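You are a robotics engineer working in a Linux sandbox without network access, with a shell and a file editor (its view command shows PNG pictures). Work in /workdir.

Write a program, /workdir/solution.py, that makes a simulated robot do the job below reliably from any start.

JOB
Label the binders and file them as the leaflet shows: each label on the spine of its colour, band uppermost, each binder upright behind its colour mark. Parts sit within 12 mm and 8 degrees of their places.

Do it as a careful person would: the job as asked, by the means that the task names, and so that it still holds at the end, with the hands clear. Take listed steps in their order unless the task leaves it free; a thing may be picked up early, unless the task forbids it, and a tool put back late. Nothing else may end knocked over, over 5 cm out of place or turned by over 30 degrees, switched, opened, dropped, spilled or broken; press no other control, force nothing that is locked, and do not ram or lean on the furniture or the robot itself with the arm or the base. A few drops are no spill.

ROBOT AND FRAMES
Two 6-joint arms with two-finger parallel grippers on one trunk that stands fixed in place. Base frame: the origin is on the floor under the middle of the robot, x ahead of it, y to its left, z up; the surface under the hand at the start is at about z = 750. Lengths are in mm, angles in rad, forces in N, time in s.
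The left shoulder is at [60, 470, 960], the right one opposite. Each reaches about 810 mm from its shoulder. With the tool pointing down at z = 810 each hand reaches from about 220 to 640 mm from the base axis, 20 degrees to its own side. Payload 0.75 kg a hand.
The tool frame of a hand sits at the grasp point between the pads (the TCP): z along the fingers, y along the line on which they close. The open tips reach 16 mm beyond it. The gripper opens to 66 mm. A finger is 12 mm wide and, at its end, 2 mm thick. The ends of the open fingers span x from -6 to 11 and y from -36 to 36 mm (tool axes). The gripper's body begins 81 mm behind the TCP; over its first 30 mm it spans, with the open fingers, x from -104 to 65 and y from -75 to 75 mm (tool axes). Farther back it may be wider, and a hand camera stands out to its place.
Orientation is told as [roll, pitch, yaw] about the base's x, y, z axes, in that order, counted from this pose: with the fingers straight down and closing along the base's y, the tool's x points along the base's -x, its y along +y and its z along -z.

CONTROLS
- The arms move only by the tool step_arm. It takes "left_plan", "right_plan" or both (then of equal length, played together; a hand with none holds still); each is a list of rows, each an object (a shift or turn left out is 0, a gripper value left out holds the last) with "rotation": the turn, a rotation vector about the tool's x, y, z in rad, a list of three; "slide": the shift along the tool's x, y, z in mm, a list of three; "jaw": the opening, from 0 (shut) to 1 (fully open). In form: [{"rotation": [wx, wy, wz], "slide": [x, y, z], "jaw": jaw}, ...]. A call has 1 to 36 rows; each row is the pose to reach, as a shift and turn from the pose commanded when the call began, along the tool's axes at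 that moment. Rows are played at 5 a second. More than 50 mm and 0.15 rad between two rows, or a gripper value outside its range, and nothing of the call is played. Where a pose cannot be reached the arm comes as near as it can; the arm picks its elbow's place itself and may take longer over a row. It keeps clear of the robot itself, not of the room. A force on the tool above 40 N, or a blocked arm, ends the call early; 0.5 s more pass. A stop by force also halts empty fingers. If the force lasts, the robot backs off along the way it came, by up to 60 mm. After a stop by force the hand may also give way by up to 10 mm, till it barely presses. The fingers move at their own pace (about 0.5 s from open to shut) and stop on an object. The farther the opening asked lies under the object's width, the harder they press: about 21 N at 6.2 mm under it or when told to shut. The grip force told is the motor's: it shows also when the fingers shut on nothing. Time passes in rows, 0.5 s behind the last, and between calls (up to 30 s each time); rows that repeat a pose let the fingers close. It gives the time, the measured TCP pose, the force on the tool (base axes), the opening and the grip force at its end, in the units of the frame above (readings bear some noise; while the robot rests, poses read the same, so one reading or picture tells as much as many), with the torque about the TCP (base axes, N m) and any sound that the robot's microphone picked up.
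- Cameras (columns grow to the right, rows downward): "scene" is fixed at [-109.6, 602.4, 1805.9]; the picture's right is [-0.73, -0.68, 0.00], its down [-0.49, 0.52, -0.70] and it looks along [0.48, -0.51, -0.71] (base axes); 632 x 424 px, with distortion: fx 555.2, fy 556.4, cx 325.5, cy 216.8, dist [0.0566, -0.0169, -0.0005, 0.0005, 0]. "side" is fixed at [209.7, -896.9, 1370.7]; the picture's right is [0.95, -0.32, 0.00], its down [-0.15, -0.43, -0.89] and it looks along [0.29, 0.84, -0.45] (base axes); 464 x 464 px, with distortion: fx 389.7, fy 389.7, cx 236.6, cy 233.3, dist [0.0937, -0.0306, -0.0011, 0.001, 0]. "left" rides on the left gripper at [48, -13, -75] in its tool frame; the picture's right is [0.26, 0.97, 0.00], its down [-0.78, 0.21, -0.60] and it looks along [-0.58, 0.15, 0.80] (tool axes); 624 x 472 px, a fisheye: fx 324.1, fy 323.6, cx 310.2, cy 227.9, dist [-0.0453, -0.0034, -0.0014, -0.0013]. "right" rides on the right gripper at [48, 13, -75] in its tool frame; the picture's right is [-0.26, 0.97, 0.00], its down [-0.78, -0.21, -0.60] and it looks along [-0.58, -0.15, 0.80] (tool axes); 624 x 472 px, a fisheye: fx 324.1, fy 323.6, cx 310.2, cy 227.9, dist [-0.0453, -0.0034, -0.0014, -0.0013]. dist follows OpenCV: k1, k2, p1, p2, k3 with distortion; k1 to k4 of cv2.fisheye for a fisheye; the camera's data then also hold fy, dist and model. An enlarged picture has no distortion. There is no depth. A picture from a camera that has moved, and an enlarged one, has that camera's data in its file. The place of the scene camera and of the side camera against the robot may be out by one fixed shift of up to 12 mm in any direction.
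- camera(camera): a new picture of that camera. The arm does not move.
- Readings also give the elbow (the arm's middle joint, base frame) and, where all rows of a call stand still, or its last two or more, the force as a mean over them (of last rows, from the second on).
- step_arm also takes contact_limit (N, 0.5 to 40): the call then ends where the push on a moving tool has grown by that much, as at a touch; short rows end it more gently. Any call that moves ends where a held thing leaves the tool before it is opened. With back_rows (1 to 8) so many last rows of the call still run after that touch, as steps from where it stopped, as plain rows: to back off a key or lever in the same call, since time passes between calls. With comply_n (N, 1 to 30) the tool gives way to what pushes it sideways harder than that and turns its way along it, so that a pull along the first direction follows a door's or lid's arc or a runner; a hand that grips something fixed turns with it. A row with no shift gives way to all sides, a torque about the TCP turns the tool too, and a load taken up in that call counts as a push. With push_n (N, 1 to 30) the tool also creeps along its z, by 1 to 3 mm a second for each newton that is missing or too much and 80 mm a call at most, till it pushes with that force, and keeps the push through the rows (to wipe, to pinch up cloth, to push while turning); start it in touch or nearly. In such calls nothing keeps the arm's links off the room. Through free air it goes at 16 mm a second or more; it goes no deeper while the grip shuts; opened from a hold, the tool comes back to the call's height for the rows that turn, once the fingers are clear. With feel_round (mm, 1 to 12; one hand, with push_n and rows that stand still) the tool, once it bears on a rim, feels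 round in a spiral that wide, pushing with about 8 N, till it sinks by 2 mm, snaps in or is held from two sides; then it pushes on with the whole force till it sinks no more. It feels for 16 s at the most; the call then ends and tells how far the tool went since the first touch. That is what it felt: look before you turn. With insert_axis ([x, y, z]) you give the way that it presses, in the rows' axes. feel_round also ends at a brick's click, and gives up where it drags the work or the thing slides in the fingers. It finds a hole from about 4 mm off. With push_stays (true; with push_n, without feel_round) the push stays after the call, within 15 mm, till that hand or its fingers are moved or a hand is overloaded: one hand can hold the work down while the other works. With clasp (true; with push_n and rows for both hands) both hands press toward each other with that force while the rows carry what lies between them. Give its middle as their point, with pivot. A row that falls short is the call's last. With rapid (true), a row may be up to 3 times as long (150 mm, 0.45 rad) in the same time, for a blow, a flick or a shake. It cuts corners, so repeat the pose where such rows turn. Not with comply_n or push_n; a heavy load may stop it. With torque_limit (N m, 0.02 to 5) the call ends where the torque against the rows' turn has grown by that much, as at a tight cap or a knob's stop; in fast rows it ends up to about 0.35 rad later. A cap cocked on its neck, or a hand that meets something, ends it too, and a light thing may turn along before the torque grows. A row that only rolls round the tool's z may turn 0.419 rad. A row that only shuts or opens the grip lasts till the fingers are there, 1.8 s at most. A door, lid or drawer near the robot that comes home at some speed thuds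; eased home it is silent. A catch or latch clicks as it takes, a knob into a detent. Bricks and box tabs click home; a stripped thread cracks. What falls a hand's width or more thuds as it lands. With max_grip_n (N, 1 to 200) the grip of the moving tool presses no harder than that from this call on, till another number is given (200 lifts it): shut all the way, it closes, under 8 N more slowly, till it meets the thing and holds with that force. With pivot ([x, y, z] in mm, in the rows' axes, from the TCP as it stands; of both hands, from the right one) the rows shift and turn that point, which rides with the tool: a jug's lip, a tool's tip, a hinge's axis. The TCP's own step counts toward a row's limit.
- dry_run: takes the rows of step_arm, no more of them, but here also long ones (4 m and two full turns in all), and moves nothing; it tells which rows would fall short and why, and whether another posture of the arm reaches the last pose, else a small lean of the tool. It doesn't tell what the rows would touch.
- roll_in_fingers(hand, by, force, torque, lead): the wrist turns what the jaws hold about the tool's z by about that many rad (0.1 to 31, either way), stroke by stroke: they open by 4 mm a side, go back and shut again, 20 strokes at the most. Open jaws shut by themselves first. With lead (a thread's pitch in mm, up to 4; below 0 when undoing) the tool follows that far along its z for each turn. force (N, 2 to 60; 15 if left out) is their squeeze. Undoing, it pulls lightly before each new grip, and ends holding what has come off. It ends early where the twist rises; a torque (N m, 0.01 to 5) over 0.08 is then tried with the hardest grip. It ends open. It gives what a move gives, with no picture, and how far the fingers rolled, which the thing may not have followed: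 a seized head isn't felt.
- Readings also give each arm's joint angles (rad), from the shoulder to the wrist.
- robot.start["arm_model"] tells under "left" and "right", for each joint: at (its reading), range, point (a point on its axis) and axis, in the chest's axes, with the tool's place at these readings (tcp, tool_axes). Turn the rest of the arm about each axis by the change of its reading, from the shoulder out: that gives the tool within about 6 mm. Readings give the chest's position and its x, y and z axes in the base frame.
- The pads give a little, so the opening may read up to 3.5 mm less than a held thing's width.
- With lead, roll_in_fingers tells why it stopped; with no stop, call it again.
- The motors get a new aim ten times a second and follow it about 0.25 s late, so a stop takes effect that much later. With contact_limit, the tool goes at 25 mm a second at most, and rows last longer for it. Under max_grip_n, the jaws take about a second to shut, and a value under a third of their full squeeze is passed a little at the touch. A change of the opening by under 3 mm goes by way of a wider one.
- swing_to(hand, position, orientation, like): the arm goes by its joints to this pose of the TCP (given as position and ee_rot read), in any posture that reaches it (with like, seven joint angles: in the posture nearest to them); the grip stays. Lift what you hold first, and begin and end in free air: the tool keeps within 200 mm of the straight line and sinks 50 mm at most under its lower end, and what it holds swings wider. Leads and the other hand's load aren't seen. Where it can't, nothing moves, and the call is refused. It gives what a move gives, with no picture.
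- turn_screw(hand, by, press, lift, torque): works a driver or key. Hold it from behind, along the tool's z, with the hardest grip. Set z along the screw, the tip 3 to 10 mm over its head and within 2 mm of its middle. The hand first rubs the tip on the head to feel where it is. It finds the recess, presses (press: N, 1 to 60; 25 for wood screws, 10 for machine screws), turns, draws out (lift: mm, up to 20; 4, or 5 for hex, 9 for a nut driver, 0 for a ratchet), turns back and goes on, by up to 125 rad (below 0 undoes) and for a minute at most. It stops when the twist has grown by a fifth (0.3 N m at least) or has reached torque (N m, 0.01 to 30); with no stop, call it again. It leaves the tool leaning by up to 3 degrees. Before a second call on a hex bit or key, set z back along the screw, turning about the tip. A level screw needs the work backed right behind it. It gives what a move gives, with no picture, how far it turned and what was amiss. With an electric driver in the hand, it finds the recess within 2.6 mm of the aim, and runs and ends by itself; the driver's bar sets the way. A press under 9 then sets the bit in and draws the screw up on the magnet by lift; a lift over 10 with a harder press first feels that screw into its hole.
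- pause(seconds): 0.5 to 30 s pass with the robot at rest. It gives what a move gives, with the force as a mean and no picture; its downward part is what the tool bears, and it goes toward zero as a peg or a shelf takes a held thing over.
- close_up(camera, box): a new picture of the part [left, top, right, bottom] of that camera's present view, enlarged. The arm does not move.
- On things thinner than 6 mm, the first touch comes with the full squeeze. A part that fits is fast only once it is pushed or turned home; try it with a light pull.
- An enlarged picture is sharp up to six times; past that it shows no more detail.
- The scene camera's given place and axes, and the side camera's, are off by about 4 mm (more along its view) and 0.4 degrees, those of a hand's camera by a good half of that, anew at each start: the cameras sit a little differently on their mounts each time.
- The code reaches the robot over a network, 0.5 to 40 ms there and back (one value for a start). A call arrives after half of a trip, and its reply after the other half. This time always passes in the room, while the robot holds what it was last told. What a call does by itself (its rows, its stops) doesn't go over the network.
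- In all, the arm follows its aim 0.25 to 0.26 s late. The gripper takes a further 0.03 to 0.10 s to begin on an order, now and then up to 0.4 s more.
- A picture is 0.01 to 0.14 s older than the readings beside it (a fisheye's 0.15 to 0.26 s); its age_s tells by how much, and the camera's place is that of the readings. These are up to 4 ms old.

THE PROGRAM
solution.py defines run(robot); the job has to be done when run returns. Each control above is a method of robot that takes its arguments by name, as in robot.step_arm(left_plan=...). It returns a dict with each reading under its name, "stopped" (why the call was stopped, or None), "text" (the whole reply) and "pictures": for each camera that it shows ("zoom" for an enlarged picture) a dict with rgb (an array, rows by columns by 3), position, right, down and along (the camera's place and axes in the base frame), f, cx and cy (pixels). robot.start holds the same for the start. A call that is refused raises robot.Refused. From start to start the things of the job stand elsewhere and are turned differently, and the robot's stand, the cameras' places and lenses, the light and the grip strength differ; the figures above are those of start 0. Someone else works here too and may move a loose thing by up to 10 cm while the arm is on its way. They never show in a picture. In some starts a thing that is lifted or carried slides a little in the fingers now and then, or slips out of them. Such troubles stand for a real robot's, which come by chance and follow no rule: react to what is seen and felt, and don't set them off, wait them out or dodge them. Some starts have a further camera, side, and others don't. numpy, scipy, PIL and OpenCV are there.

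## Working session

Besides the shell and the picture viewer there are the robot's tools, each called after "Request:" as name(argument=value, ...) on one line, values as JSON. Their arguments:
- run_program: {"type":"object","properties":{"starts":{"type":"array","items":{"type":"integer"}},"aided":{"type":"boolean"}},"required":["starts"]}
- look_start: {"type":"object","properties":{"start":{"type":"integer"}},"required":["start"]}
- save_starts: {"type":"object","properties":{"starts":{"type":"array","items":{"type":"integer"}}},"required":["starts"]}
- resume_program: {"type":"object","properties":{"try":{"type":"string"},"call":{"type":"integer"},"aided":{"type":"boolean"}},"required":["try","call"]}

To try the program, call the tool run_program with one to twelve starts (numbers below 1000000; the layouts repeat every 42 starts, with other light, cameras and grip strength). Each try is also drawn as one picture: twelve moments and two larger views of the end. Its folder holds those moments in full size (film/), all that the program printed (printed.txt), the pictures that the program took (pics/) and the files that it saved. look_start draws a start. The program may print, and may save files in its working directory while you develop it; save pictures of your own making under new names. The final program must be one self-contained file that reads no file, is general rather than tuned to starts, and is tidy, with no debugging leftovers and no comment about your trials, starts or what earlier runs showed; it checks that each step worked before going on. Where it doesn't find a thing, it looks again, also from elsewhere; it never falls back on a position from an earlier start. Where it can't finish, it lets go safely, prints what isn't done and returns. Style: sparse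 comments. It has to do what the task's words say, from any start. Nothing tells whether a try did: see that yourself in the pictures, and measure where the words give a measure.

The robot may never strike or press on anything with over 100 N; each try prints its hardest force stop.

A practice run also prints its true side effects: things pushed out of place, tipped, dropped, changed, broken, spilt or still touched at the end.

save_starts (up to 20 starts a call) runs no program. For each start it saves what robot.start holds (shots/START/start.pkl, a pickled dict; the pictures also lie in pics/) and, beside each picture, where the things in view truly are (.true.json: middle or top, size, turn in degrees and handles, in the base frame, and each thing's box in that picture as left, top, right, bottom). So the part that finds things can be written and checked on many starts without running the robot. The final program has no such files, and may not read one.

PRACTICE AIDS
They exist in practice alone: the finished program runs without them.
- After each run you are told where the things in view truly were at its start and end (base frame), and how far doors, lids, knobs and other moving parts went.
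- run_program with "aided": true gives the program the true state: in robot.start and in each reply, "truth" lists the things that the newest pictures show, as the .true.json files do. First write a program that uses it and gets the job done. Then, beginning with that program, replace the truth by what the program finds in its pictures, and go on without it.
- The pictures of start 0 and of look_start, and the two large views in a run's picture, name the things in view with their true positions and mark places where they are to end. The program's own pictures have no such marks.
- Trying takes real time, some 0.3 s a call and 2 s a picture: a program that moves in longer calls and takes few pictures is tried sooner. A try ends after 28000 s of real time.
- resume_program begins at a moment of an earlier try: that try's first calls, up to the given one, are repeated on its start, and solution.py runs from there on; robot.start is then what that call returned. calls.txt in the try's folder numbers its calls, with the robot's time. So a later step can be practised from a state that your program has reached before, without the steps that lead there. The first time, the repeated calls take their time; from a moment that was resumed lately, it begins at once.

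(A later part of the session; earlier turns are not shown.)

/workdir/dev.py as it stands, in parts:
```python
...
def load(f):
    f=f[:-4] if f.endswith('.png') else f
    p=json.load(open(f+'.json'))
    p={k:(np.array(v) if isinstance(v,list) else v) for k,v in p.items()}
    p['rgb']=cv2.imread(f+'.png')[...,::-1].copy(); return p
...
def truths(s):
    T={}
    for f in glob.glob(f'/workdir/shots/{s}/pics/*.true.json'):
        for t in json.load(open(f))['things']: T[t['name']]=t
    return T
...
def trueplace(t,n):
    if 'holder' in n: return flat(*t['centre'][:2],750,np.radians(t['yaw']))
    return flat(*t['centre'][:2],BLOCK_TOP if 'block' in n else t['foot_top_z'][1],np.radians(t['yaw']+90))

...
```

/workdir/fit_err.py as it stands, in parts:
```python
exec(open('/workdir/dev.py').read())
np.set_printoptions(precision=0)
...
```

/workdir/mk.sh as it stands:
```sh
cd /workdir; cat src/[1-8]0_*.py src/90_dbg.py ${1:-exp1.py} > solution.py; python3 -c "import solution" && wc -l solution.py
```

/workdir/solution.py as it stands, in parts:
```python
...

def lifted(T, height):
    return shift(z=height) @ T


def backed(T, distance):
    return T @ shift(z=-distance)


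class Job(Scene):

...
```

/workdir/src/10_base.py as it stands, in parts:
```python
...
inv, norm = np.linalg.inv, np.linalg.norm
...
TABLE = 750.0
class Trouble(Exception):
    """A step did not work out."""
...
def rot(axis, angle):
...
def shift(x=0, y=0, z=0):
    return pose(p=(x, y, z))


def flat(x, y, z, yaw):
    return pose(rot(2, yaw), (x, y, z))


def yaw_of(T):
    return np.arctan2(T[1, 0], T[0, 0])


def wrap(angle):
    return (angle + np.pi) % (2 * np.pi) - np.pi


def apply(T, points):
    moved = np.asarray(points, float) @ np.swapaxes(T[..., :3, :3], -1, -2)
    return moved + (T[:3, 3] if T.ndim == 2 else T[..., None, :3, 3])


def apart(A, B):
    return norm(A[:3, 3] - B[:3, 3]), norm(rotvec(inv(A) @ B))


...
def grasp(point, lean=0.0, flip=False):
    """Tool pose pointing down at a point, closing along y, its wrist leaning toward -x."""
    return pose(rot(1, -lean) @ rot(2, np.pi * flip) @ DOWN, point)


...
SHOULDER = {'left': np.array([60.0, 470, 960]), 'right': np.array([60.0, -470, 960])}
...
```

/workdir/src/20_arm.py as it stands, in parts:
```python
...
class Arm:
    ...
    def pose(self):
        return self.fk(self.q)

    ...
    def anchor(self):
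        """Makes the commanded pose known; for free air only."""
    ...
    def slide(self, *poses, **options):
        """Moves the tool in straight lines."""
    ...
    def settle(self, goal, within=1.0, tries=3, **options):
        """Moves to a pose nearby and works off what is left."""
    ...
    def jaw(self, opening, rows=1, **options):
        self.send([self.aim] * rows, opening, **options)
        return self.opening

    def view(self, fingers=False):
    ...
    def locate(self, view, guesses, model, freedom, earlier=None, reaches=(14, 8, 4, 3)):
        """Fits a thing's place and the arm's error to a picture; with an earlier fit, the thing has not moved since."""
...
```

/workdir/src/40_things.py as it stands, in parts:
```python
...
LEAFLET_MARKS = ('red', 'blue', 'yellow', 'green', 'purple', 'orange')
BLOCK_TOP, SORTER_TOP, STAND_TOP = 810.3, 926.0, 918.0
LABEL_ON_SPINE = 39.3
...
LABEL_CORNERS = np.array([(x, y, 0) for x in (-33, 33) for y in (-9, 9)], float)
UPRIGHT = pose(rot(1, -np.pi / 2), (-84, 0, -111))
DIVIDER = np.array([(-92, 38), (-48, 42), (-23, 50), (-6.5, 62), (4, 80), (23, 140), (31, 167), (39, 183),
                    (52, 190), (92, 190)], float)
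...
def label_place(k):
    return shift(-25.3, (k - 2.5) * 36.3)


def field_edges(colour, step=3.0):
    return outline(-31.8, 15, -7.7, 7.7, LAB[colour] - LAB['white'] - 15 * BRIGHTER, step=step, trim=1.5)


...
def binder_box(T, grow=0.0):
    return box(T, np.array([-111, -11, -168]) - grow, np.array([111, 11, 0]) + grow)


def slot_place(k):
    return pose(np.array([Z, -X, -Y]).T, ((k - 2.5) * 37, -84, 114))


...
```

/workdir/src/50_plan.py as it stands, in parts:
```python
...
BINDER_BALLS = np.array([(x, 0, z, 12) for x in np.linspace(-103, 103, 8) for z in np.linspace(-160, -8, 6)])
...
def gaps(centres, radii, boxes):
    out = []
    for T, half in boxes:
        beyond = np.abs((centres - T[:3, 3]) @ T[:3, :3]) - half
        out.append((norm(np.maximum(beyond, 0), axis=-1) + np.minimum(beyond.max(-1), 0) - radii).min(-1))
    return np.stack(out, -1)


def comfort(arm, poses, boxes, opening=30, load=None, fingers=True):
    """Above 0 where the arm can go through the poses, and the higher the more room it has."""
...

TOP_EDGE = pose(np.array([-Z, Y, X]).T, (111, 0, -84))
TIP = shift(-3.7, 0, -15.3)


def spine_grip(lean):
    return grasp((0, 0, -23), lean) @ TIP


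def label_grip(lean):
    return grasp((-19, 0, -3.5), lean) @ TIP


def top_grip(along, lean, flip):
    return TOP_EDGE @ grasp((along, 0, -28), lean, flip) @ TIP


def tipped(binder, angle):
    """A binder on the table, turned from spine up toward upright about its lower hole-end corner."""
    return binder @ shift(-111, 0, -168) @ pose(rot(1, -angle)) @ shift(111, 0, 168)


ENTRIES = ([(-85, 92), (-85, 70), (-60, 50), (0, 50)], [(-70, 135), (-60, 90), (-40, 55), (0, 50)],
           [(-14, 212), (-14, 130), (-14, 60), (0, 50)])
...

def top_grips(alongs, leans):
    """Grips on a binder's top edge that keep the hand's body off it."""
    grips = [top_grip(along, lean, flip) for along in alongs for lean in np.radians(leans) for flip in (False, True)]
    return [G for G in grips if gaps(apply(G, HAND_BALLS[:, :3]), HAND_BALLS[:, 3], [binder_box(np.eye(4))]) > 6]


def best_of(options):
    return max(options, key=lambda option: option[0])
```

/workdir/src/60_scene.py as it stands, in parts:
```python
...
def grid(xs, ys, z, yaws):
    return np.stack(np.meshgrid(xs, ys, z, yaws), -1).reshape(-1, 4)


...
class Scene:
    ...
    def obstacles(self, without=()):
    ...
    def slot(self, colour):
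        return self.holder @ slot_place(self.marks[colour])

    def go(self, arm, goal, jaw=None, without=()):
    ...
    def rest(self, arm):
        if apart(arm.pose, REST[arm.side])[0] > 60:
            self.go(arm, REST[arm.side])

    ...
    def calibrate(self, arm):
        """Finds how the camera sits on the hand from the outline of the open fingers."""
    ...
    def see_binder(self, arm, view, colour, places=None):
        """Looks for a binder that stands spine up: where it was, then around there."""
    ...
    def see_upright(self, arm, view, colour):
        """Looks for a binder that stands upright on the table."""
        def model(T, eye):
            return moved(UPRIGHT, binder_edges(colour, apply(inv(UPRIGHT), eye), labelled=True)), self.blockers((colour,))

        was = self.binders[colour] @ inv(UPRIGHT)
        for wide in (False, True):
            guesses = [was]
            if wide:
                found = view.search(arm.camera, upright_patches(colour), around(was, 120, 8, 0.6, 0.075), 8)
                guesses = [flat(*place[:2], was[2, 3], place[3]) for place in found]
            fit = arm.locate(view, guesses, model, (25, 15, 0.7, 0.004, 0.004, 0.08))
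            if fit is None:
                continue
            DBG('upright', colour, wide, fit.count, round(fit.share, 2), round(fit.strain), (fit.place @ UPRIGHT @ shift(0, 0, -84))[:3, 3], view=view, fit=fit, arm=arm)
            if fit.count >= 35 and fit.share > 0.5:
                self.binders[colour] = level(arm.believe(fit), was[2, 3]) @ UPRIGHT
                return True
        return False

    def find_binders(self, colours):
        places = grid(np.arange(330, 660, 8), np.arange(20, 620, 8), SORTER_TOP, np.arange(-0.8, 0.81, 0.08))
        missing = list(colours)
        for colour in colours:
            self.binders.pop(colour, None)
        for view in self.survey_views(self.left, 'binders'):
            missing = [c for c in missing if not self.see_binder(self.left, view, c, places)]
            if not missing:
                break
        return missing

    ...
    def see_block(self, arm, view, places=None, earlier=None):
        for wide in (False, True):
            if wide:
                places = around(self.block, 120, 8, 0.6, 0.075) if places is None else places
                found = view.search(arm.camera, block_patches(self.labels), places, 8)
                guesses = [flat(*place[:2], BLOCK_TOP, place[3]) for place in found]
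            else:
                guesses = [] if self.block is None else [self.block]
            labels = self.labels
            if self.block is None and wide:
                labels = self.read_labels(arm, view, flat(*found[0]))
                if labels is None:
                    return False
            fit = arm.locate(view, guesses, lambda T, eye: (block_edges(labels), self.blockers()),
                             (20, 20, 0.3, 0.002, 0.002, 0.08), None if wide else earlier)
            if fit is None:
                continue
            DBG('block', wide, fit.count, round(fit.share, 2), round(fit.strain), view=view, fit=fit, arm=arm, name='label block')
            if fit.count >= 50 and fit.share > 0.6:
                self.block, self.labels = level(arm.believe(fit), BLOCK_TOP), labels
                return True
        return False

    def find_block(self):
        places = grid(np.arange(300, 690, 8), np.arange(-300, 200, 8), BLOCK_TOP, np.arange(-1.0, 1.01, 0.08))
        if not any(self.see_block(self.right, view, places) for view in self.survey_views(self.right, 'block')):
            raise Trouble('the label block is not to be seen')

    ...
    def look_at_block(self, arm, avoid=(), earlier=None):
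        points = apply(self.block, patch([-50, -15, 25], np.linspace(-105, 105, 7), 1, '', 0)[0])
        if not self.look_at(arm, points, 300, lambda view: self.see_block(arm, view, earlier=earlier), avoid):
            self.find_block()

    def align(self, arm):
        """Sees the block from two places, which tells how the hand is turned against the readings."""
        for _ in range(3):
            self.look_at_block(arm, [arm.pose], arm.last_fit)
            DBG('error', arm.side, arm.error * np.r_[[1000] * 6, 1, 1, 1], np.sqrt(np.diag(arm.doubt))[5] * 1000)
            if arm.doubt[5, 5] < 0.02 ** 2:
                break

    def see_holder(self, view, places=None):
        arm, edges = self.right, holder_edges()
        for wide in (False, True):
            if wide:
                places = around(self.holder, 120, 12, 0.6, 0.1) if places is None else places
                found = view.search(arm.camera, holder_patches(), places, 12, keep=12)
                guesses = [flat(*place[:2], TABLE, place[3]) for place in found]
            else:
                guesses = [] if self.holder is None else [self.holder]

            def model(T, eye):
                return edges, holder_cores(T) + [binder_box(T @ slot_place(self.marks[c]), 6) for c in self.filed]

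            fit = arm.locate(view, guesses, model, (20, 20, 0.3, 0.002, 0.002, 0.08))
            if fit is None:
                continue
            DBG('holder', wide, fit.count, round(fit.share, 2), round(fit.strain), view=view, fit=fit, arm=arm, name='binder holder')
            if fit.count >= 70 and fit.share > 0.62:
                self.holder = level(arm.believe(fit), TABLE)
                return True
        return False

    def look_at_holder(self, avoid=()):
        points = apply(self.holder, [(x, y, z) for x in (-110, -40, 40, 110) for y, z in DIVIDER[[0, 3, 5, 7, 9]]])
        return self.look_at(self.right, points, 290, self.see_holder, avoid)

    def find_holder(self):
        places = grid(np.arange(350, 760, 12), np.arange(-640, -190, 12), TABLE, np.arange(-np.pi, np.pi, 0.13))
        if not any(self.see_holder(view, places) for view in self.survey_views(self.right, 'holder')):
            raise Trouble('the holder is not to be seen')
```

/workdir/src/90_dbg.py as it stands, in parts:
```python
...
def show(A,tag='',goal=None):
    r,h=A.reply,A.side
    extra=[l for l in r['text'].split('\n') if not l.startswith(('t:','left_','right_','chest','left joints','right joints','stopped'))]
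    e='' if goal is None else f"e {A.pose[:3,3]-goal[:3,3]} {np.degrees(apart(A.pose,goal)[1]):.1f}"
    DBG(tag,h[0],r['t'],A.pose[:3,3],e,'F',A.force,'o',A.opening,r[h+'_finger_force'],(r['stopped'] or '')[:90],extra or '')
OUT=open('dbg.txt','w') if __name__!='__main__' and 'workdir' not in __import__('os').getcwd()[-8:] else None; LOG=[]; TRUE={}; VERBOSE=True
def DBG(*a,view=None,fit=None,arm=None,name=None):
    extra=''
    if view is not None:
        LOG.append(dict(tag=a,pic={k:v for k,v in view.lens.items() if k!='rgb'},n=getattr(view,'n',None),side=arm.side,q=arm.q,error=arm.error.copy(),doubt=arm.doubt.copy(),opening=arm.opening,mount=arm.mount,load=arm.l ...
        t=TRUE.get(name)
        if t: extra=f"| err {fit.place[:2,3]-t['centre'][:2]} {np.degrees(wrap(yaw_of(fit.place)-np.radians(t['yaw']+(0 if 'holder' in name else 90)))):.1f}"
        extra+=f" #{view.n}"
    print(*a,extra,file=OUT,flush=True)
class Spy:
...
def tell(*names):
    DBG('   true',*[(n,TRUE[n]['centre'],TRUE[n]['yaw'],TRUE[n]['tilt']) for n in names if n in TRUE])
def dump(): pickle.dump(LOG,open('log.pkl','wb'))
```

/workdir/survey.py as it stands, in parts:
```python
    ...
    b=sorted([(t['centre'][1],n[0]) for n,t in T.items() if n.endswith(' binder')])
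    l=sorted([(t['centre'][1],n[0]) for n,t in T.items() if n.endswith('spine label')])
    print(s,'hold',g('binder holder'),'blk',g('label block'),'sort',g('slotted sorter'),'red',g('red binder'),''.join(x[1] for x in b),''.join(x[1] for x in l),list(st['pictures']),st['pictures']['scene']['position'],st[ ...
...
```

```bash
cd /workdir; python3 - <<'E'
s=open('src/40_things.py').read()
s=s.replace("UPRIGHT = pose(rot(1, -np.pi / 2), (-84, 0, -111))\n","TOP_EDGE = pose(rot(1, np.pi / 2), (111, 0, -84))\nUPRIGHT = inv(TOP_EDGE)\n")
s=s.replace("BLOCK_TOP, SORTER_TOP, STAND_TOP = 810.3, 926.0, 918.0","BLOCK_TOP, SORTER_TOP, STAND_TOP, UPRIGHT_TOP = 810.3, 926.0, 918.0, 972.0")
open('src/40_things.py','w').write(s)
s=open('src/50_plan.py').read()
s=s.replace("TOP_EDGE = pose(np.array([-Z, Y, X]).T, (111, 0, -84))\n","")
s=s.replace("""def top_grip(along, lean, flip):
    return TOP_EDGE @ grasp((along, 0, -28), lean, flip) @ TIP


""","")
s=s.replace("""def top_grips(alongs, leans):""","def top_grips(alongs, leans, depth):")
s=s.replace("""[top_grip(along, lean, flip) for along in alongs for lean in np.radians(leans) for flip in (False, True)]""","""[TOP_EDGE @ grasp((along, 0, -depth), lean, flip) @ TIP
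             for along in alongs for lean in np.radians(leans) for flip in (False, True)]""")
a=s.index('ENTRIES = '); b=s.index('def top_grips')
s=s[:a]+'''ENTRIES = ([(-98, 95), (-80, 50)], [(-84, 145), (-60, 90), (-40, 52)], [(-14, 212), (-14, 130), (-14, 55)])


def entry_poses(holder, k, entry):
    return [holder @ shift(0, y, z) @ slot_place(k) for y, z in entry + [(3, 50), (3, 25), (0, 2)]]


'''+s[b:]
s=s.replace('''def best_of(options):
    return max(options, key=lambda option: option[0])
''','''def best_of(options):
    """Of (room, cost, ...) tuples, the cheapest one among those with room enough."""
    return max(options, key=lambda option: min(option[0], 0.7) - option[1])


def binder_room(T, boxes):
    return gaps(apply(T, BINDER_BALLS[:, :3]), BINDER_BALLS[:, 3], boxes[1:]).min() / 25


TIPPING_GRIPS = top_grips([-45], [20, 35, 50], 28)
FILING_GRIPS = top_grips([0, -22, 22, -45, 45], range(-60, 61, 15), 24)
TIPPING = np.radians([0, 12, 24, 36, 48])
''')
s=s.replace("def lifted","def _x")
s=s.replace("def spine_grip(lean):","""def lifted(T, height):
    return shift(z=height) @ T


def backed(T, distance):
    return T @ shift(z=-distance)


def spine_grip(lean):""")
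open('src/50_plan.py','w').write(s)
s=open('src/60_scene.py').read()
s=s.replace("was = self.binders[colour] @ inv(UPRIGHT)","was = self.binders[colour] @ TOP_EDGE")
s=s.replace("    def find_binders(",'''    def see_label(self, arm, view, colour):
        """Where the label lies on its binder's spine, seen from the place that it is meant for."""
        if not self.see_binder(arm, view, colour):
            return None
        place = self.binders[colour] @ shift(LABEL_ON_SPINE)
        fit = arm.locate(view, [place @ shift(x) for x in (0, -12, 12)], lambda T, eye: (field_edges(colour, 2), ()),
                         (10, 6, 0.2, 0.002, 0.002, 0.15))
        DBG('label', colour, fit.count, round(fit.share, 2), (inv(place) @ fit.place)[:2, 3], np.degrees(yaw_of(inv(place) @ fit.place)).round(1), view=view, fit=fit, arm=arm)
        return inv(place) @ fit.place if fit.count >= 35 and fit.share > 0.6 else None

    def find_binders(''')
open('src/60_scene.py','w').write(s)
E
cat > src/70_job.py <<'E'
# ---------------------------------------------------------------------- job

class Job(Scene):

    def survey(self):
        for arm in self.arms.values():
            arm.anchor()
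            self.calibrate(arm)
        self.find_block()
        self.align(self.right)
        self.find_holder()
        self.look_at_holder([self.right.pose])
        self.look_at_block(self.left)
        self.align(self.left)
        missing = self.find_binders(LEAFLET_MARKS)
        if missing:
            raise Trouble(f'not to be seen: the {", ".join(missing)} binder')
        places = np.array(list(self.binders.values()))
        self.sorter = flat(*places[:, :2, 3].mean(0), TABLE, np.median([yaw_of(T) for T in places]))

    def home_in(self, arm, goal, see, within=2.0):
        """Looks and corrects until the hand stands where goal() wants it."""
        for _ in range(4):
            if not see(arm.view()):
                return False
            far, angle = apart(arm.pose, goal())
            DBG('  home', round(far, 1), round(np.degrees(angle), 1))
            if far > 40:
                self.go(arm, goal())
            elif not arm.settle(goal(), within / 2):
                return False
            if far < 3 * within and angle < 0.05:
                return True
        return False

    # Choices of hand, grip and place: each gives (room, cost, ...).

    def spine_choice(self, colour, station):
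        boxes, binder = self.obstacles((colour,)), self.binders[colour]
        ways = ([binder, lifted(binder, 70), lifted(binder, 190)], [station, lifted(station, 70)])
        return best_of((min(comfort(self.left, way @ spine_grip(lean), boxes, 36, fingers=False) for way in ways),
                        0.2 * abs(lean - 0.3), spine_grip(lean)) for lean in (0.15, 0.3, 0.45, 0.6))

    def label_choice(self, colour, station):
        boxes = self.obstacles((colour,))
        options = []
        for arm in self.arms.values():
            for lean in np.radians([8, 15, 22, 30, 37]):
                source = self.block @ label_place(self.labels[colour]) @ label_grip(lean)
                target = station @ shift(LABEL_ON_SPINE) @ label_grip(lean)
                room = min(comfort(arm, [source, lifted(source, 45)], boxes + [binder_box(station)], fingers=False),
                           comfort(arm, [target, lifted(target, 50)], boxes))
                options.append((room, 0.3 * abs(lean - 0.3) + 0.02 * (arm is self.left), arm, label_grip(lean)))
        return best_of(options)

    def tipping_choice(self, colour, station):
        boxes = self.obstacles((colour,))
        return best_of((comfort(self.right, [backed(station @ G, 60)] + [tipped(station, a) @ G for a in TIPPING], boxes, 40),
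                        0.2 * abs(G[2, 2] + 0.57) + 0.05 * (G[2, 0] < 0), G) for G in TIPPING_GRIPS)

    def station_choice(self, colour):
        boxes, options = self.obstacles((colour,)), []
        for x, y, z, yaw in grid([250, 280, 320], np.arange(-140, 21, 40), STAND_TOP, np.radians([-95, -78, -60])):
            station = flat(x, y, z, yaw)
            room = min(binder_room(T, boxes) for T in (station, tipped(station, TIPPING[-1])))
            for choice in (self.tipping_choice, self.spine_choice, self.label_choice):
                if room > 0:
                    room = min(room, choice(colour, station)[0])
            options.append((room, np.hypot(x - 255, y + 60) / 1000, station))
        return best_of(options)

    def filing_choice(self, colour, holder):
        boxes, options = self.obstacles((colour, 'holder', *self.filed)), []
        for cost, entry in enumerate(ENTRIES):
            way = np.array(entry_poses(holder, self.marks[colour], entry))
            clear = min(binder_room(T, boxes) for T in way[:2])
            for G in FILING_GRIPS:
                room = min(clear, comfort(self.right, np.concatenate([way @ G, [backed(way[-1] @ G, 45)]]), boxes, fingers=False))
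                options.append((room, 0.04 * cost + abs(G[2, 3] + 84) / 500 + 0.15 * abs(G[2, 2]), G, entry))
        return best_of(options)

    def upright_choice(self, colour, first, second):
        """Where to set the binder down upright from one grip, to take it up with another."""
        boxes, options = self.obstacles((colour,)), []
        for place in grid([260, 310, 370], np.arange(-320, -39, 56), UPRIGHT_TOP, np.radians(np.arange(-180, 180, 20))):
            T = flat(*place) @ UPRIGHT
            room = binder_room(T, boxes)
            for G in (first, second):
                if room > 0:
                    room = min(room, comfort(self.right, [lifted(T @ G, 40), T @ G, backed(T @ G, 60)], boxes, 40))
            options.append((room, abs(wrap(place[3] + np.pi / 2)) / 20 + abs(place[1] + 150) / 3000, T))
        return best_of(options)

    # Steps.

    def take_binder(self, colour, station):
        arm, G = self.left, self.spine_choice(colour, station)[2]

        def grip(height):
            return lifted(self.binders[colour] @ G, height)

        def see(view):
            return self.see_binder(arm, view, colour)

        self.go(arm, grip(70), jaw=36)
        if not (self.home_in(arm, lambda: grip(70), see, 8) and self.home_in(arm, lambda: grip(36), see, 12)):
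            raise Trouble(f'the {colour} binder is not where it was')
        arm.settle(grip(36))
        arm.slide(grip(0), step=10)
        show(arm, 'at binder', grip(0))
        arm.jaw(0, max_grip_n=200)
        show(arm, 'shut', grip(0))
        arm.load = inv(arm.pose) @ self.binders.pop(colour)
        arm.slide(lifted(arm.pose, 60), shift(-40, 0, 190) @ arm.pose, step=20)
        show(arm, 'lifted')

    def set_down(self, arm, colour, place):
        self.go(arm, lifted(place, 35) @ inv(arm.load))
        arm.settle(lifted(place, 12) @ inv(arm.load), 1.5)
        show(arm, 'over station'); arm.view(); tell(colour + ' binder', colour + ' spine label')
        arm.slide(lifted(place, -3) @ inv(arm.load), step=5)
        show(arm, 'down', place @ inv(arm.load))
        arm.jaw(24, 2)
        arm.jaw(44, 2)
        self.binders[colour], arm.load = place, None
        arm.slide(backed(arm.pose, 60), step=20)

    def take_label(self, colour):
        arm, G = self.label_choice(colour, self.binders[colour])[2:]

        def grip(height):
            return lifted(self.block @ label_place(self.labels[colour]) @ G, height)

        def see(view):
            return self.see_block(arm, view)

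        self.rest(self.left if arm is self.right else self.right)
        self.go(arm, grip(45), jaw=30)
        if not self.home_in(arm, lambda: grip(45), see, 8):
            raise Trouble('the label block is not where it was')
        arm.settle(grip(14))
        if not self.home_in(arm, lambda: grip(14), see):
            raise Trouble('the label block is not where it was')
        arm.settle(grip(0), 0.8, step=10)
        show(arm, 'at label', grip(0))
        arm.jaw(0, max_grip_n=8)
        show(arm, 'shut', grip(0))
        arm.label = inv(arm.pose) @ self.block @ label_place(self.labels.pop(colour))
        arm.slide(lifted(arm.pose, 45), step=8)
        show(arm, 'lifted')
        return arm

    def lay_label(self, colour, arm):
        def goal(height):
            return lifted(self.binders[colour] @ shift(LABEL_ON_SPINE) @ inv(arm.label), height)

        def see(view):
            return self.see_binder(arm, view, colour)

        self.go(arm, goal(50))
        if not self.home_in(arm, lambda: goal(50), see, 8):
            raise Trouble(f'the {colour} binder is not where it was')
        arm.settle(goal(18))
        if not self.home_in(arm, lambda: goal(18), see):
            raise Trouble(f'the {colour} binder is not where it was')
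        arm.settle(goal(6), 0.8, step=8)
        show(arm, 'over spine', goal(6)); tell(colour + ' spine label', colour + ' binder')
        arm.jaw(30, 2)
        arm.label = None
        arm.slide(lifted(arm.pose, 40), step=15, jaw=50)
        self.see_label(arm, arm.view(), colour); tell(colour + ' spine label', colour + ' binder')

    def press_label(self, colour, depth, xs):
        arm = self.right
        self.rest(self.left)
        place = self.binders[colour] @ shift(LABEL_ON_SPINE)
        boxes = self.obstacles((colour,))
        G = best_of((comfort(arm, [place @ G, lifted(place @ G, 60)], boxes), 0.1 * apart(arm.pose, place @ G)[1], G)
                    for G in (grasp((0, 0, 0), 0, flip) @ TIP for flip in (False, True)))[2]
        self.go(arm, lifted(place @ G, 60), jaw=50)
        off = self.see_label(arm, arm.view(), colour)
        place = self.binders[colour] @ shift(LABEL_ON_SPINE) @ off
        arm.jaw(0, max_grip_n=200)
        for x in xs:
            spot = place @ shift(x) @ G
            arm.settle(lifted(spot, 8))
            arm.slide(lifted(spot, -depth), step=4)
            arm.jaw(0, 4)
            show(arm, 'pressed', spot)
            arm.slide(lifted(spot, 8), step=10)
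        arm.slide(lifted(place @ G, 60), step=20)
        arm.jaw(50)
        self.see_label(arm, arm.view(), colour); tell(colour + ' spine label', colour + ' binder')

    def stand_upright(self, colour):
        arm, binder = self.right, self.binders[colour]
        G = self.tipping_choice(colour, binder)[2]
        room, _, place = self.upright_choice(colour, G, self.filing_choice(colour, self.holder)[2])
        DBG('upright', room, (place @ TOP_EDGE)[:3, 3], np.degrees(yaw_of(place @ TOP_EDGE)).round())
        self.go(arm, backed(binder @ G, 60), jaw=40)
        if not self.home_in(arm, lambda: backed(self.binders[colour] @ G, 60), lambda view: self.see_binder(arm, view, colour), 4):
            raise Trouble(f'the {colour} binder is not where it was')
        binder = self.binders.pop(colour)
        arm.slide(binder @ G, step=15)
        show(arm, 'at top', binder @ G)
        arm.jaw(0, max_grip_n=200)
        arm.load = inv(arm.pose) @ binder
        arm.slide(*[tipped(binder, a) @ inv(arm.load) for a in TIPPING[1:]], step=20)
        show(arm, 'tipped'); arm.view(); tell(colour + ' spine label', colour + ' binder')
        arm.slide(lifted(arm.pose, 35), step=15)
        self.set_down(arm, colour, place)
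        self.see_upright(arm, arm.view(), colour); tell(colour + ' spine label', colour + ' binder')

    def file(self, colour):
        arm = self.right
        room, _, G, entry = self.filing_choice(colour, self.holder)
        DBG('filing', room, G[2, 3] + 84, np.degrees(np.arcsin(-G[2, 2])).round(), entry)
        self.go(arm, backed(self.binders[colour] @ G, 60), jaw=40)
        if not self.home_in(arm, lambda: backed(self.binders[colour] @ G, 60), lambda view: self.see_upright(arm, view, colour), 4):
            raise Trouble(f'the {colour} binder is not where it was')
        tell(colour + ' binder')
        binder = self.binders.pop(colour)
        arm.slide(binder @ G, step=15)
        show(arm, 'at top', binder @ G)
        arm.jaw(0, max_grip_n=200)
        arm.load = inv(G)
        arm.slide(lifted(arm.pose, 40), step=15)

        def way():
            return [T @ inv(arm.load) for T in entry_poses(self.holder, self.marks[colour], entry)]

        self.go(arm, way()[0])
        if not self.home_in(arm, lambda: way()[0], self.see_holder):
            raise Trouble('the holder is not where it was')
        tell(colour + ' binder', 'binder holder')
        for T in way()[1:]:
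            arm.slide(T, step=12)
            show(arm, 'entering', T)
        arm.view(); tell(colour + ' binder', 'binder holder')
        arm.jaw(27, 2)
        arm.load = None
        self.filed.add(colour)
        arm.slide(backed(arm.pose, 45), step=15)
        self.see_holder(arm.view()); tell(colour + ' binder', 'binder holder', colour + ' spine label')


E
cat > exp1.py <<'E'
def run(robot):
    S=Job(Spy(robot))
    try:
        S.survey()
        far=sorted(LEAFLET_MARKS,key=lambda c:-norm(S.slot(c)[:2,3]-SHOULDER['right'][:2]))
        for c,depth,xs in zip(far,(16,10,6),((-20,0,20),(0,),(0,))):
            room,_,st=S.station_choice(c); DBG('=====',c,'station',room,st[:2,3],np.degrees(yaw_of(st)).round())
            S.rest(S.right)
            S.take_binder(c,st); S.set_down(S.left,c,st); S.see_binder(S.left,S.left.view(),c)
            A=S.take_label(c); S.lay_label(c,A); S.press_label(c,depth,xs)
            S.stand_upright(c); S.file(c)
    finally: dump()
E
bash mk.sh; cat > /tmp/b.py <<'E'
exec(open('/workdir/dev.py').read())
import time
class R: 
    def __init__(s,n): s.start=pickle.load(open(f'/workdir/shots/{n}/start.pkl','rb'))
def truejob(s):
    T=truths(s); J=Job(R(s)); J.holder=trueplace(T['binder holder'],'holder')
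    J.block=trueplace(T['label block'],'block') if 'label block' in T else None
    for c in LEAFLET_MARKS:
        if c+' binder' in T: J.binders[c]=trueplace(T[c+' binder'],'b')
        if c+' spine label' in T and J.block is not None: J.labels[c]=int(round(apply(inv(J.block),T[c+' spine label']['centre'])[1]/36.3+2.5))
    return J
if __name__=='__main__':
  for s in range(40):
    J=truejob(s); t=time.time()
    f=[J.filing_choice(c,J.holder) for c in ('red','orange')]
    print(s,(inv(J.holder)@np.r_[SHOULDER['right'],1])[:2].round(),[(round(float(x[0]),2),int(x[2][2,3]+84),int(np.degrees(np.arcsin(-x[2][2,2]))),ENTRIES.index(x[3])) for x in f],round(time.time()-t,1))
E
python3 /tmp/b.py
```

```text
1337 solution.py
0 [485. 168.] [(-1.25, -15, -59, 2), (1.0, -3, 0, 0)] 0.2
1 [-511.   22.] [(1.0, -3, 0, 0), (-2.23, 0, -14, 1)] 0.2
2 [-547.  -19.] [(0.7, -3, 0, 1), (-2.44, 8, -45, 1)] 0.2
3 [-445.  298.] [(1.0, -4, -29, 2), (-0.84, -15, -59, 2)] 0.2
4 [555. 121.] [(-2.64, -4, -29, 0), (0.88, -3, 0, 0)] 0.2
5 [105. 583.] [(-0.84, 8, -45, 2), (-0.84, -4, -29, 2)] 0.2
6 [199. 517.] [(-0.84, 8, -45, 2), (1.0, -4, -29, 2)] 0.2
7 [ -24. -400.] [(1.0, -3, 0, 0), (1.0, -3, 0, 0)] 0.3
8 [ 456. -364.] [(-1.36, 10, 30, 1), (1.0, -3, 0, 0)] 0.2
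9 [-476.  -13.] [(1.0, -3, 0, 1), (-0.58, 8, -45, 0)] 0.3
10 [ 60. 517.] [(-0.84, -22, -14, 2), (-0.84, 0, -14, 2)] 0.2
11 [-62. 529.] [(-0.86, -7, -14, 2), (-0.84, -4, -29, 2)] 0.2
12 [-500.  146.] [(1.0, -3, 0, 0), (-1.54, -15, -59, 2)] 0.2
13 [360. 288.] [(-0.84, -4, -29, 2), (1.0, -3, 0, 0)] 0.2
14 [-386. -272.] [(1.0, -3, 0, 0), (0.88, 0, 15, 0)] 0.3
15 [519. -58.] [(-1.59, 11, -29, 0), (1.0, -3, 0, 0)] 0.2
16 [395. -53.] [(1.0, -3, 0, 0), (1.0, -3, 0, 0)] 0.3
17 [242. 467.] [(-0.84, -10, -29, 2), (0.93, -4, -29, 1)] 0.2
18 [-482. -270.] [(0.74, -3, 0, 1), (-1.27, 15, 59, 2)] 0.2
19 [474.  66.] [(0.23, -15, -59, 0), (1.0, -3, 0, 0)] 0.2
20 [ 119. -464.] [(1.0, -3, 0, 0), (1.0, -3, 0, 0)] 0.2
21 [-462.  158.] [(0.79, 0, -14, 2), (-0.84, -15, -59, 2)] 0.2
22 [ 329. -401.] [(0.98, 22, 15, 0), (1.0, -3, 0, 0)] 0.2
23 [-427. -188.] [(1.0, -3, 0, 0), (0.41, -8, 45, 1)] 0.3
24 [ -43. -465.] [(1.0, -3, 0, 0), (1.0, -3, 0, 0)] 0.3
25 [570. -41.] [(-2.75, -15, -59, 1), (1.0, -3, 0, 0)] 0.2
26 [ 515. -121.] [(-1.32, 15, 59, 0), (1.0, -3, 0, 0)] 0.2
27 [  -8. -465.] [(1.0, -3, 0, 0), (1.0, -3, 0, 0)] 0.3
28 [-408. -165.] [(1.0, -3, 0, 0), (0.68, 3, 0, 0)] 0.3
29 [-242. -408.] [(1.0, -3, 0, 0), (0.95, -3, 0, 0)] 0.3
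30 [-381.  241.] [(1.0, 0, -14, 2), (-0.42, 8, -45, 2)] 0.2
31 [-495. -112.] [(1.0, -3, 0, 0), (-1.0, 15, 59, 0)] 0.2
32 [535. -89.] [(-1.88, -8, 45, 0), (1.0, -3, 0, 0)] 0.2
33 [ 331. -434.] [(-0.73, 0, 15, 0), (1.0, -3, 0, 0)] 0.2
34 [ 410. -333.] [(0.72, 10, 30, 0), (1.0, -3, 0, 0)] 0.2
35 [-342. -224.] [(1.0, -3, 0, 0), (1.0, -3, 0, 0)] 0.3
36 [-456.  -79.] [(1.0, -3, 0, 1), (-0.49, -8, 45, 0)] 0.3
37 [-171.  513.] [(-0.84, 0, -14, 2), (-0.84, -4, -29, 2)] 0.2
38 [-95. 464.] [(0.67, 0, -14, 2), (1.0, -4, -29, 2)] 0.2
39 [-167.  450.] [(0.97, 0, -14, 2), (-0.57, -4, -29, 2)] 0.2
```

```bash
cd /workdir; python3 - <<'E'
s=open('src/70_job.py').read()
s=s.replace("""            clear = min(binder_room(T, boxes) for T in way[:2])
""","""            ahead = apply(way[:2], BINDER_BALLS[:, :3]).reshape(-1, 3)
            ahead = ahead[apply(inv(holder), ahead)[:, 1] < -100]
            clear = gaps(ahead, 12, boxes[1:]).min() / 25 if len(ahead) else 1
""")
open('src/70_job.py','w').write(s)
E
bash mk.sh; python3 /tmp/b.py | awk '{printf "%s | ", $0; if (NR%2==0) print ""}'
```

```text
1339 solution.py
0 [485. 168.] [(-1.25, -15, -59, 2), (1.0, -3, 0, 0)] 0.2 | 1 [-511.   22.] [(1.0, -3, 0, 0), (-2.23, 0, -14, 1)] 0.2 | 
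2 [-547.  -19.] [(0.7, -3, 0, 1), (-2.44, 8, -45, 1)] 0.2 | 3 [-445.  298.] [(1.0, -4, -29, 2), (-0.65, -60, -59, 2)] 0.2 | 
4 [555. 121.] [(-2.62, -4, -29, 0), (0.88, -3, 0, 0)] 0.2 | 5 [105. 583.] [(1.0, -30, -45, 2), (0.82, -49, -29, 2)] 0.2 | 
6 [199. 517.] [(0.91, -13, -45, 2), (1.0, -4, -29, 2)] 0.2 | 7 [ -24. -400.] [(1.0, -3, 0, 0), (1.0, -3, 0, 0)] 0.3 | 
8 [ 456. -364.] [(-0.12, 15, 59, 1), (1.0, -3, 0, 0)] 0.2 | 9 [-476.  -13.] [(1.0, -3, 0, 1), (-0.58, 8, -45, 0)] 0.2 | 
10 [ 60. 517.] [(0.7, 8, -45, 2), (1.0, -4, -29, 2)] 0.2 | 11 [-62. 529.] [(1.0, -4, -29, 2), (0.74, 8, -45, 2)] 0.2 | 
12 [-500.  146.] [(1.0, -3, 0, 0), (-1.54, -15, -59, 2)] 0.2 | 13 [360. 288.] [(0.91, -13, -45, 2), (1.0, -3, 0, 0)] 0.2 | 
14 [-386. -272.] [(1.0, -3, 0, 0), (1.0, 0, 15, 0)] 0.3 | 15 [519. -58.] [(-1.59, 11, -29, 0), (1.0, -3, 0, 0)] 0.2 | 
16 [395. -53.] [(1.0, -3, 0, 0), (1.0, -3, 0, 0)] 0.3 | 17 [242. 467.] [(1.0, -13, -45, 2), (0.93, -4, -29, 1)] 0.2 | 
18 [-482. -270.] [(0.74, -3, 0, 1), (-1.27, 15, 59, 2)] 0.2 | 19 [474.  66.] [(0.42, -15, -59, 0), (1.0, -3, 0, 0)] 0.2 | 
20 [ 119. -464.] [(1.0, -3, 0, 0), (1.0, -3, 0, 0)] 0.2 | 21 [-462.  158.] [(0.79, 0, -14, 2), (-0.84, -15, -59, 2)] 0.2 | 
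22 [ 329. -401.] [(0.98, 22, 15, 0), (1.0, -3, 0, 0)] 0.2 | 23 [-427. -188.] [(1.0, -3, 0, 0), (0.65, -8, 45, 1)] 0.3 | 
24 [ -43. -465.] [(1.0, -3, 0, 0), (1.0, -3, 0, 0)] 0.3 | 25 [570. -41.] [(-2.75, -15, -59, 1), (1.0, -3, 0, 0)] 0.2 | 
26 [ 515. -121.] [(-1.32, 15, 59, 0), (1.0, -3, 0, 0)] 0.2 | 27 [  -8. -465.] [(1.0, -3, 0, 0), (1.0, -3, 0, 0)] 0.3 | 
28 [-408. -165.] [(1.0, -3, 0, 0), (0.68, 3, 0, 0)] 0.3 | 29 [-242. -408.] [(1.0, -3, 0, 0), (0.95, -3, 0, 0)] 0.3 | 
30 [-381.  241.] [(1.0, 0, -14, 2), (1.0, -15, -59, 2)] 0.2 | 31 [-495. -112.] [(1.0, -3, 0, 0), (-1.0, 15, 59, 0)] 0.2 | 
32 [535. -89.] [(-1.88, -8, 45, 0), (1.0, -3, 0, 0)] 0.2 | 33 [ 331. -434.] [(1.0, 15, 59, 0), (1.0, -3, 0, 0)] 0.2 | 
34 [ 410. -333.] [(0.72, 10, 30, 0), (1.0, -3, 0, 0)] 0.2 | 35 [-342. -224.] [(1.0, -3, 0, 0), (1.0, -3, 0, 0)] 0.3 | 
36 [-456.  -79.] [(1.0, -3, 0, 1), (-0.49, -8, 45, 0)] 0.2 | 37 [-171.  513.] [(1.0, -4, -29, 2), (0.98, 8, -45, 2)] 0.2 | 
38 [-95. 464.] [(0.9, 0, -14, 2), (1.0, -4, -29, 2)] 0.2 | 39 [-167.  450.] [(1.0, 0, -14, 2), (0.95, -4, -29, 2)] 0.2 | 
```

Request:
run_program(starts=[7,20,16], aided=true)

```text
start 7: the program crashed; ended at 88 s after 72 calls; force stops 0; side effects: lb label orange is still touched; picture: runs/023_start7/film.png
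truly, at the start (base frame, mm): binder holder middle [453.0, -390.0, 845.0], turned -75.0 degrees; red binder middle [499.0, 235.0, 842.0], turned -83.0 degrees; red spine label middle [541.0, -46.0, 810.0], turned -116.0 degrees; blue binder middle [484.0, 366.0, 842.0], turned -83.0 degrees; blue spine label middle [493.0, -142.0, 810.0], turned -116.0 degrees; yellow binder middle [510.0, 147.0, 842.0], turned -83.0 degrees; yellow spine label middle [557.0, -13.0, 810.0], turned -116.0 degrees; green binder middle [489.0, 322.0, 842.0], turned -83.0 degrees; green spine label middle [477.0, -175.0, 810.0], turned -116.0 degrees; purple binder middle [504.0, 191.0, 842.0], turned -83.0 degrees; purple spine label middle [525.0, -78.0, 810.0], turned -116.0 degrees; orange binder middle [494.0, 278.0, 842.0], turned -83.0 degrees; orange spine label middle [509.0, -110.0, 810.0], turned -116.0 degrees; slotted sorter middle [497.0, 256.0, 775.0], turned -83.0 degrees; label block middle [540.0, -105.0, 780.0], turned -116.0 degrees; leaflet middle [709.0, -4.0, 889.0], turned -95.0 degrees
truly, at the end (base frame, mm): binder holder middle [453.0, -390.0, 845.0], turned -75.0 degrees; red binder middle [499.0, 235.0, 842.0], turned -83.0 degrees; red spine label middle [541.0, -46.0, 810.0], turned -116.0 degrees; blue binder middle [484.0, 366.0, 842.0], turned -83.0 degrees; blue spine label middle [493.0, -142.0, 810.0], turned -116.0 degrees; yellow binder middle [510.0, 147.0, 842.0], turned -83.0 degrees; yellow spine label middle [557.0, -13.0, 810.0], turned -116.0 degrees; green binder middle [489.0, 322.0, 842.0], turned -83.0 degrees; green spine label middle [477.0, -175.0, 810.0], turned -116.0 degrees; purple binder middle [504.0, 191.0, 842.0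], turned -83.0 degrees; purple spine label middle [525.0, -78.0, 810.0], turned -116.0 degrees; orange binder middle [252.0, -63.0, 834.0], turned 174.0 degrees; orange spine label middle [243.0, -100.0, 964.0], turned 175.0 degrees; label block middle [540.0, -105.0, 780.0], turned -116.0 degrees
Traceback (most recent call last):
  File "solution.py", line 1337, in run
    A=S.take_label(c); S.lay_label(c,A); S.press_label(c,depth,xs)
                       ~~~~~~~~~~~^^^^^
  File "solution.py", line 1212, in lay_label
    raise Trouble(f'the {colour} binder is not where it was')
<run_path>.Trouble: the orange binder is not where it was

start 20: the program crashed; ended at 98 s after 76 calls; force stops 0; side effects: lb label red is still touched; picture: runs/023_start20/film.png
truly, at the start (base frame, mm): binder holder middle [536.0, -417.0, 845.0], turned -98.0 degrees; red binder middle [465.0, 254.0, 842.0], turned -115.0 degrees; red spine label middle [510.0, -14.0, 810.0], turned -67.0 degrees; blue binder middle [521.0, 374.0, 842.0], turned -115.0 degrees; blue spine label middle [553.0, -113.0, 810.0], turned -67.0 degrees; yellow binder middle [427.0, 175.0, 842.0], turned -115.0 degrees; yellow spine label middle [496.0, 20.0, 810.0], turned -67.0 degrees; green binder middle [502.0, 334.0, 842.0], turned -115.0 degrees; green spine label middle [567.0, -146.0, 810.0], turned -67.0 degrees; purple binder middle [446.0, 214.0, 842.0], turned -115.0 degrees; purple spine label middle [525.0, -47.0, 810.0], turned -67.0 degrees; orange binder middle [483.0, 294.0, 842.0], turned -115.0 degrees; orange spine label middle [539.0, -80.0, 810.0], turned -67.0 degrees; slotted sorter middle [474.0, 274.0, 775.0], turned -115.0 degrees; label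 block middle [555.0, -53.0, 780.0], turned -67.0 degrees; leaflet middle [710.0, -61.0, 889.0], turned -91.0 degrees
truly, at the end (base frame, mm): binder holder middle [536.0, -417.0, 845.0], turned -98.0 degrees; red binder middle [284.0, -56.0, 834.0], turned 175.0 degrees; red spine label middle [274.0, -107.0, 965.0], turned 174.0 degrees; blue binder middle [521.0, 374.0, 842.0], turned -115.0 degrees; blue spine label middle [553.0, -113.0, 810.0], turned -67.0 degrees; yellow binder middle [427.0, 175.0, 842.0], turned -115.0 degrees; yellow spine label middle [496.0, 19.0, 810.0], turned -67.0 degrees; green binder middle [502.0, 334.0, 842.0], turned -115.0 degrees; green spine label middle [567.0, -146.0, 810.0], turned -67.0 degrees; purple binder middle [446.0, 214.0, 842.0], turned -115.0 degrees; purple spine label middle [525.0, -47.0, 810.0], turned -67.0 degrees; orange binder middle [483.0, 294.0, 842.0], turned -115.0 degrees; orange spine label middle [539.0, -80.0, 810.0], turned -67.0 degrees; label block middle [555.0, -53.0, 780.0], turned -67.0 degrees; leaflet middle [710.0, -61.0, 889.0], turned -91.0 degrees
Traceback (most recent call last):
  File "solution.py", line 1337, in run
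    A=S.take_label(c); S.lay_label(c,A); S.press_label(c,depth,xs)
                       ~~~~~~~~~~~^^^^^
  File "solution.py", line 1212, in lay_label
    raise Trouble(f'the {colour} binder is not where it was')
<run_path>.Trouble: the red binder is not where it was

start 16: the program crashed; ended at 166 s after 149 calls; force stops 0; side effects: none; picture: runs/023_start16/film.png
truly, at the start (base frame, mm): binder holder middle [455.0, -419.0, 845.0], turned -165.0 degrees; red binder middle [432.0, 245.0, 842.0], turned -92.0 degrees; red spine label middle [565.0, 6.0, 810.0], turned -104.0 degrees; blue binder middle [437.0, 377.0, 842.0], turned -92.0 degrees; blue spine label middle [540.0, -99.0, 810.0], turned -104.0 degrees; yellow binder middle [429.0, 157.0, 842.0], turned -92.0 degrees; yellow spine label middle [574.0, 41.0, 810.0], turned -104.0 degrees; green binder middle [435.0, 333.0, 842.0], turned -92.0 degrees; green spine label middle [531.0, -134.0, 810.0], turned -104.0 degrees; purple binder middle [430.0, 201.0, 842.0], turned -92.0 degrees; purple spine label middle [557.0, -29.0, 810.0], turned -104.0 degrees; orange binder middle [434.0, 289.0, 842.0], turned -92.0 degrees; orange spine label middle [548.0, -64.0, 810.0], turned -104.0 degrees; slotted sorter middle [433.0, 267.0, 775.0], turned -92.0 degrees; label block middle [577.0, -53.0, 780.0], turned -104.0 degrees; leaflet middle [721.0, -98.0, 889.0], turned -92.0 degrees
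truly, at the end (base frame, mm): binder holder middle [455.0, -419.0, 845.0], turned -165.0 degrees; red binder middle [306.0, -149.0, 861.0], turned -130.0 degrees; red spine label middle [241.0, -95.0, 899.0], turned -130.0 degrees; blue binder middle [437.0, 377.0, 842.0], turned -92.0 degrees; blue spine label middle [540.0, -99.0, 810.0], turned -104.0 degrees; yellow binder middle [429.0, 157.0, 842.0], turned -92.0 degrees; yellow spine label middle [574.0, 41.0, 810.0], turned -104.0 degrees; green binder middle [435.0, 333.0, 842.0], turned -92.0 degrees; green spine label middle [531.0, -134.0, 810.0], turned -104.0 degrees; purple binder middle [430.0, 201.0, 842.0], turned -92.0 degrees; purple spine label middle [557.0, -29.0, 810.0], turned -104.0 degrees; orange binder middle [434.0, 289.0, 842.0], turned -92.0 degrees; orange spine label middle [548.0, -64.0, 810.0], turned -104.0 degrees; label block middle [577.0, -53.0, 780.0], turned -104.0 degrees; leaflet middle [721.0, -98.0, 889.0], turned -92.0 degrees; slotted sorter middle [433.0, 267.0, 775.0], turned -92.0 degrees
Traceback (most recent call last):
  File "solution.py", line 1338, in run
    S.stand_upright(c); S.file(c)
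                        ~~~~~~^^^
  File "solution.py", line 1270, in file
    raise Trouble(f'the {colour} binder is not where it was')
<run_path>.Trouble: the red binder is not where it was
```

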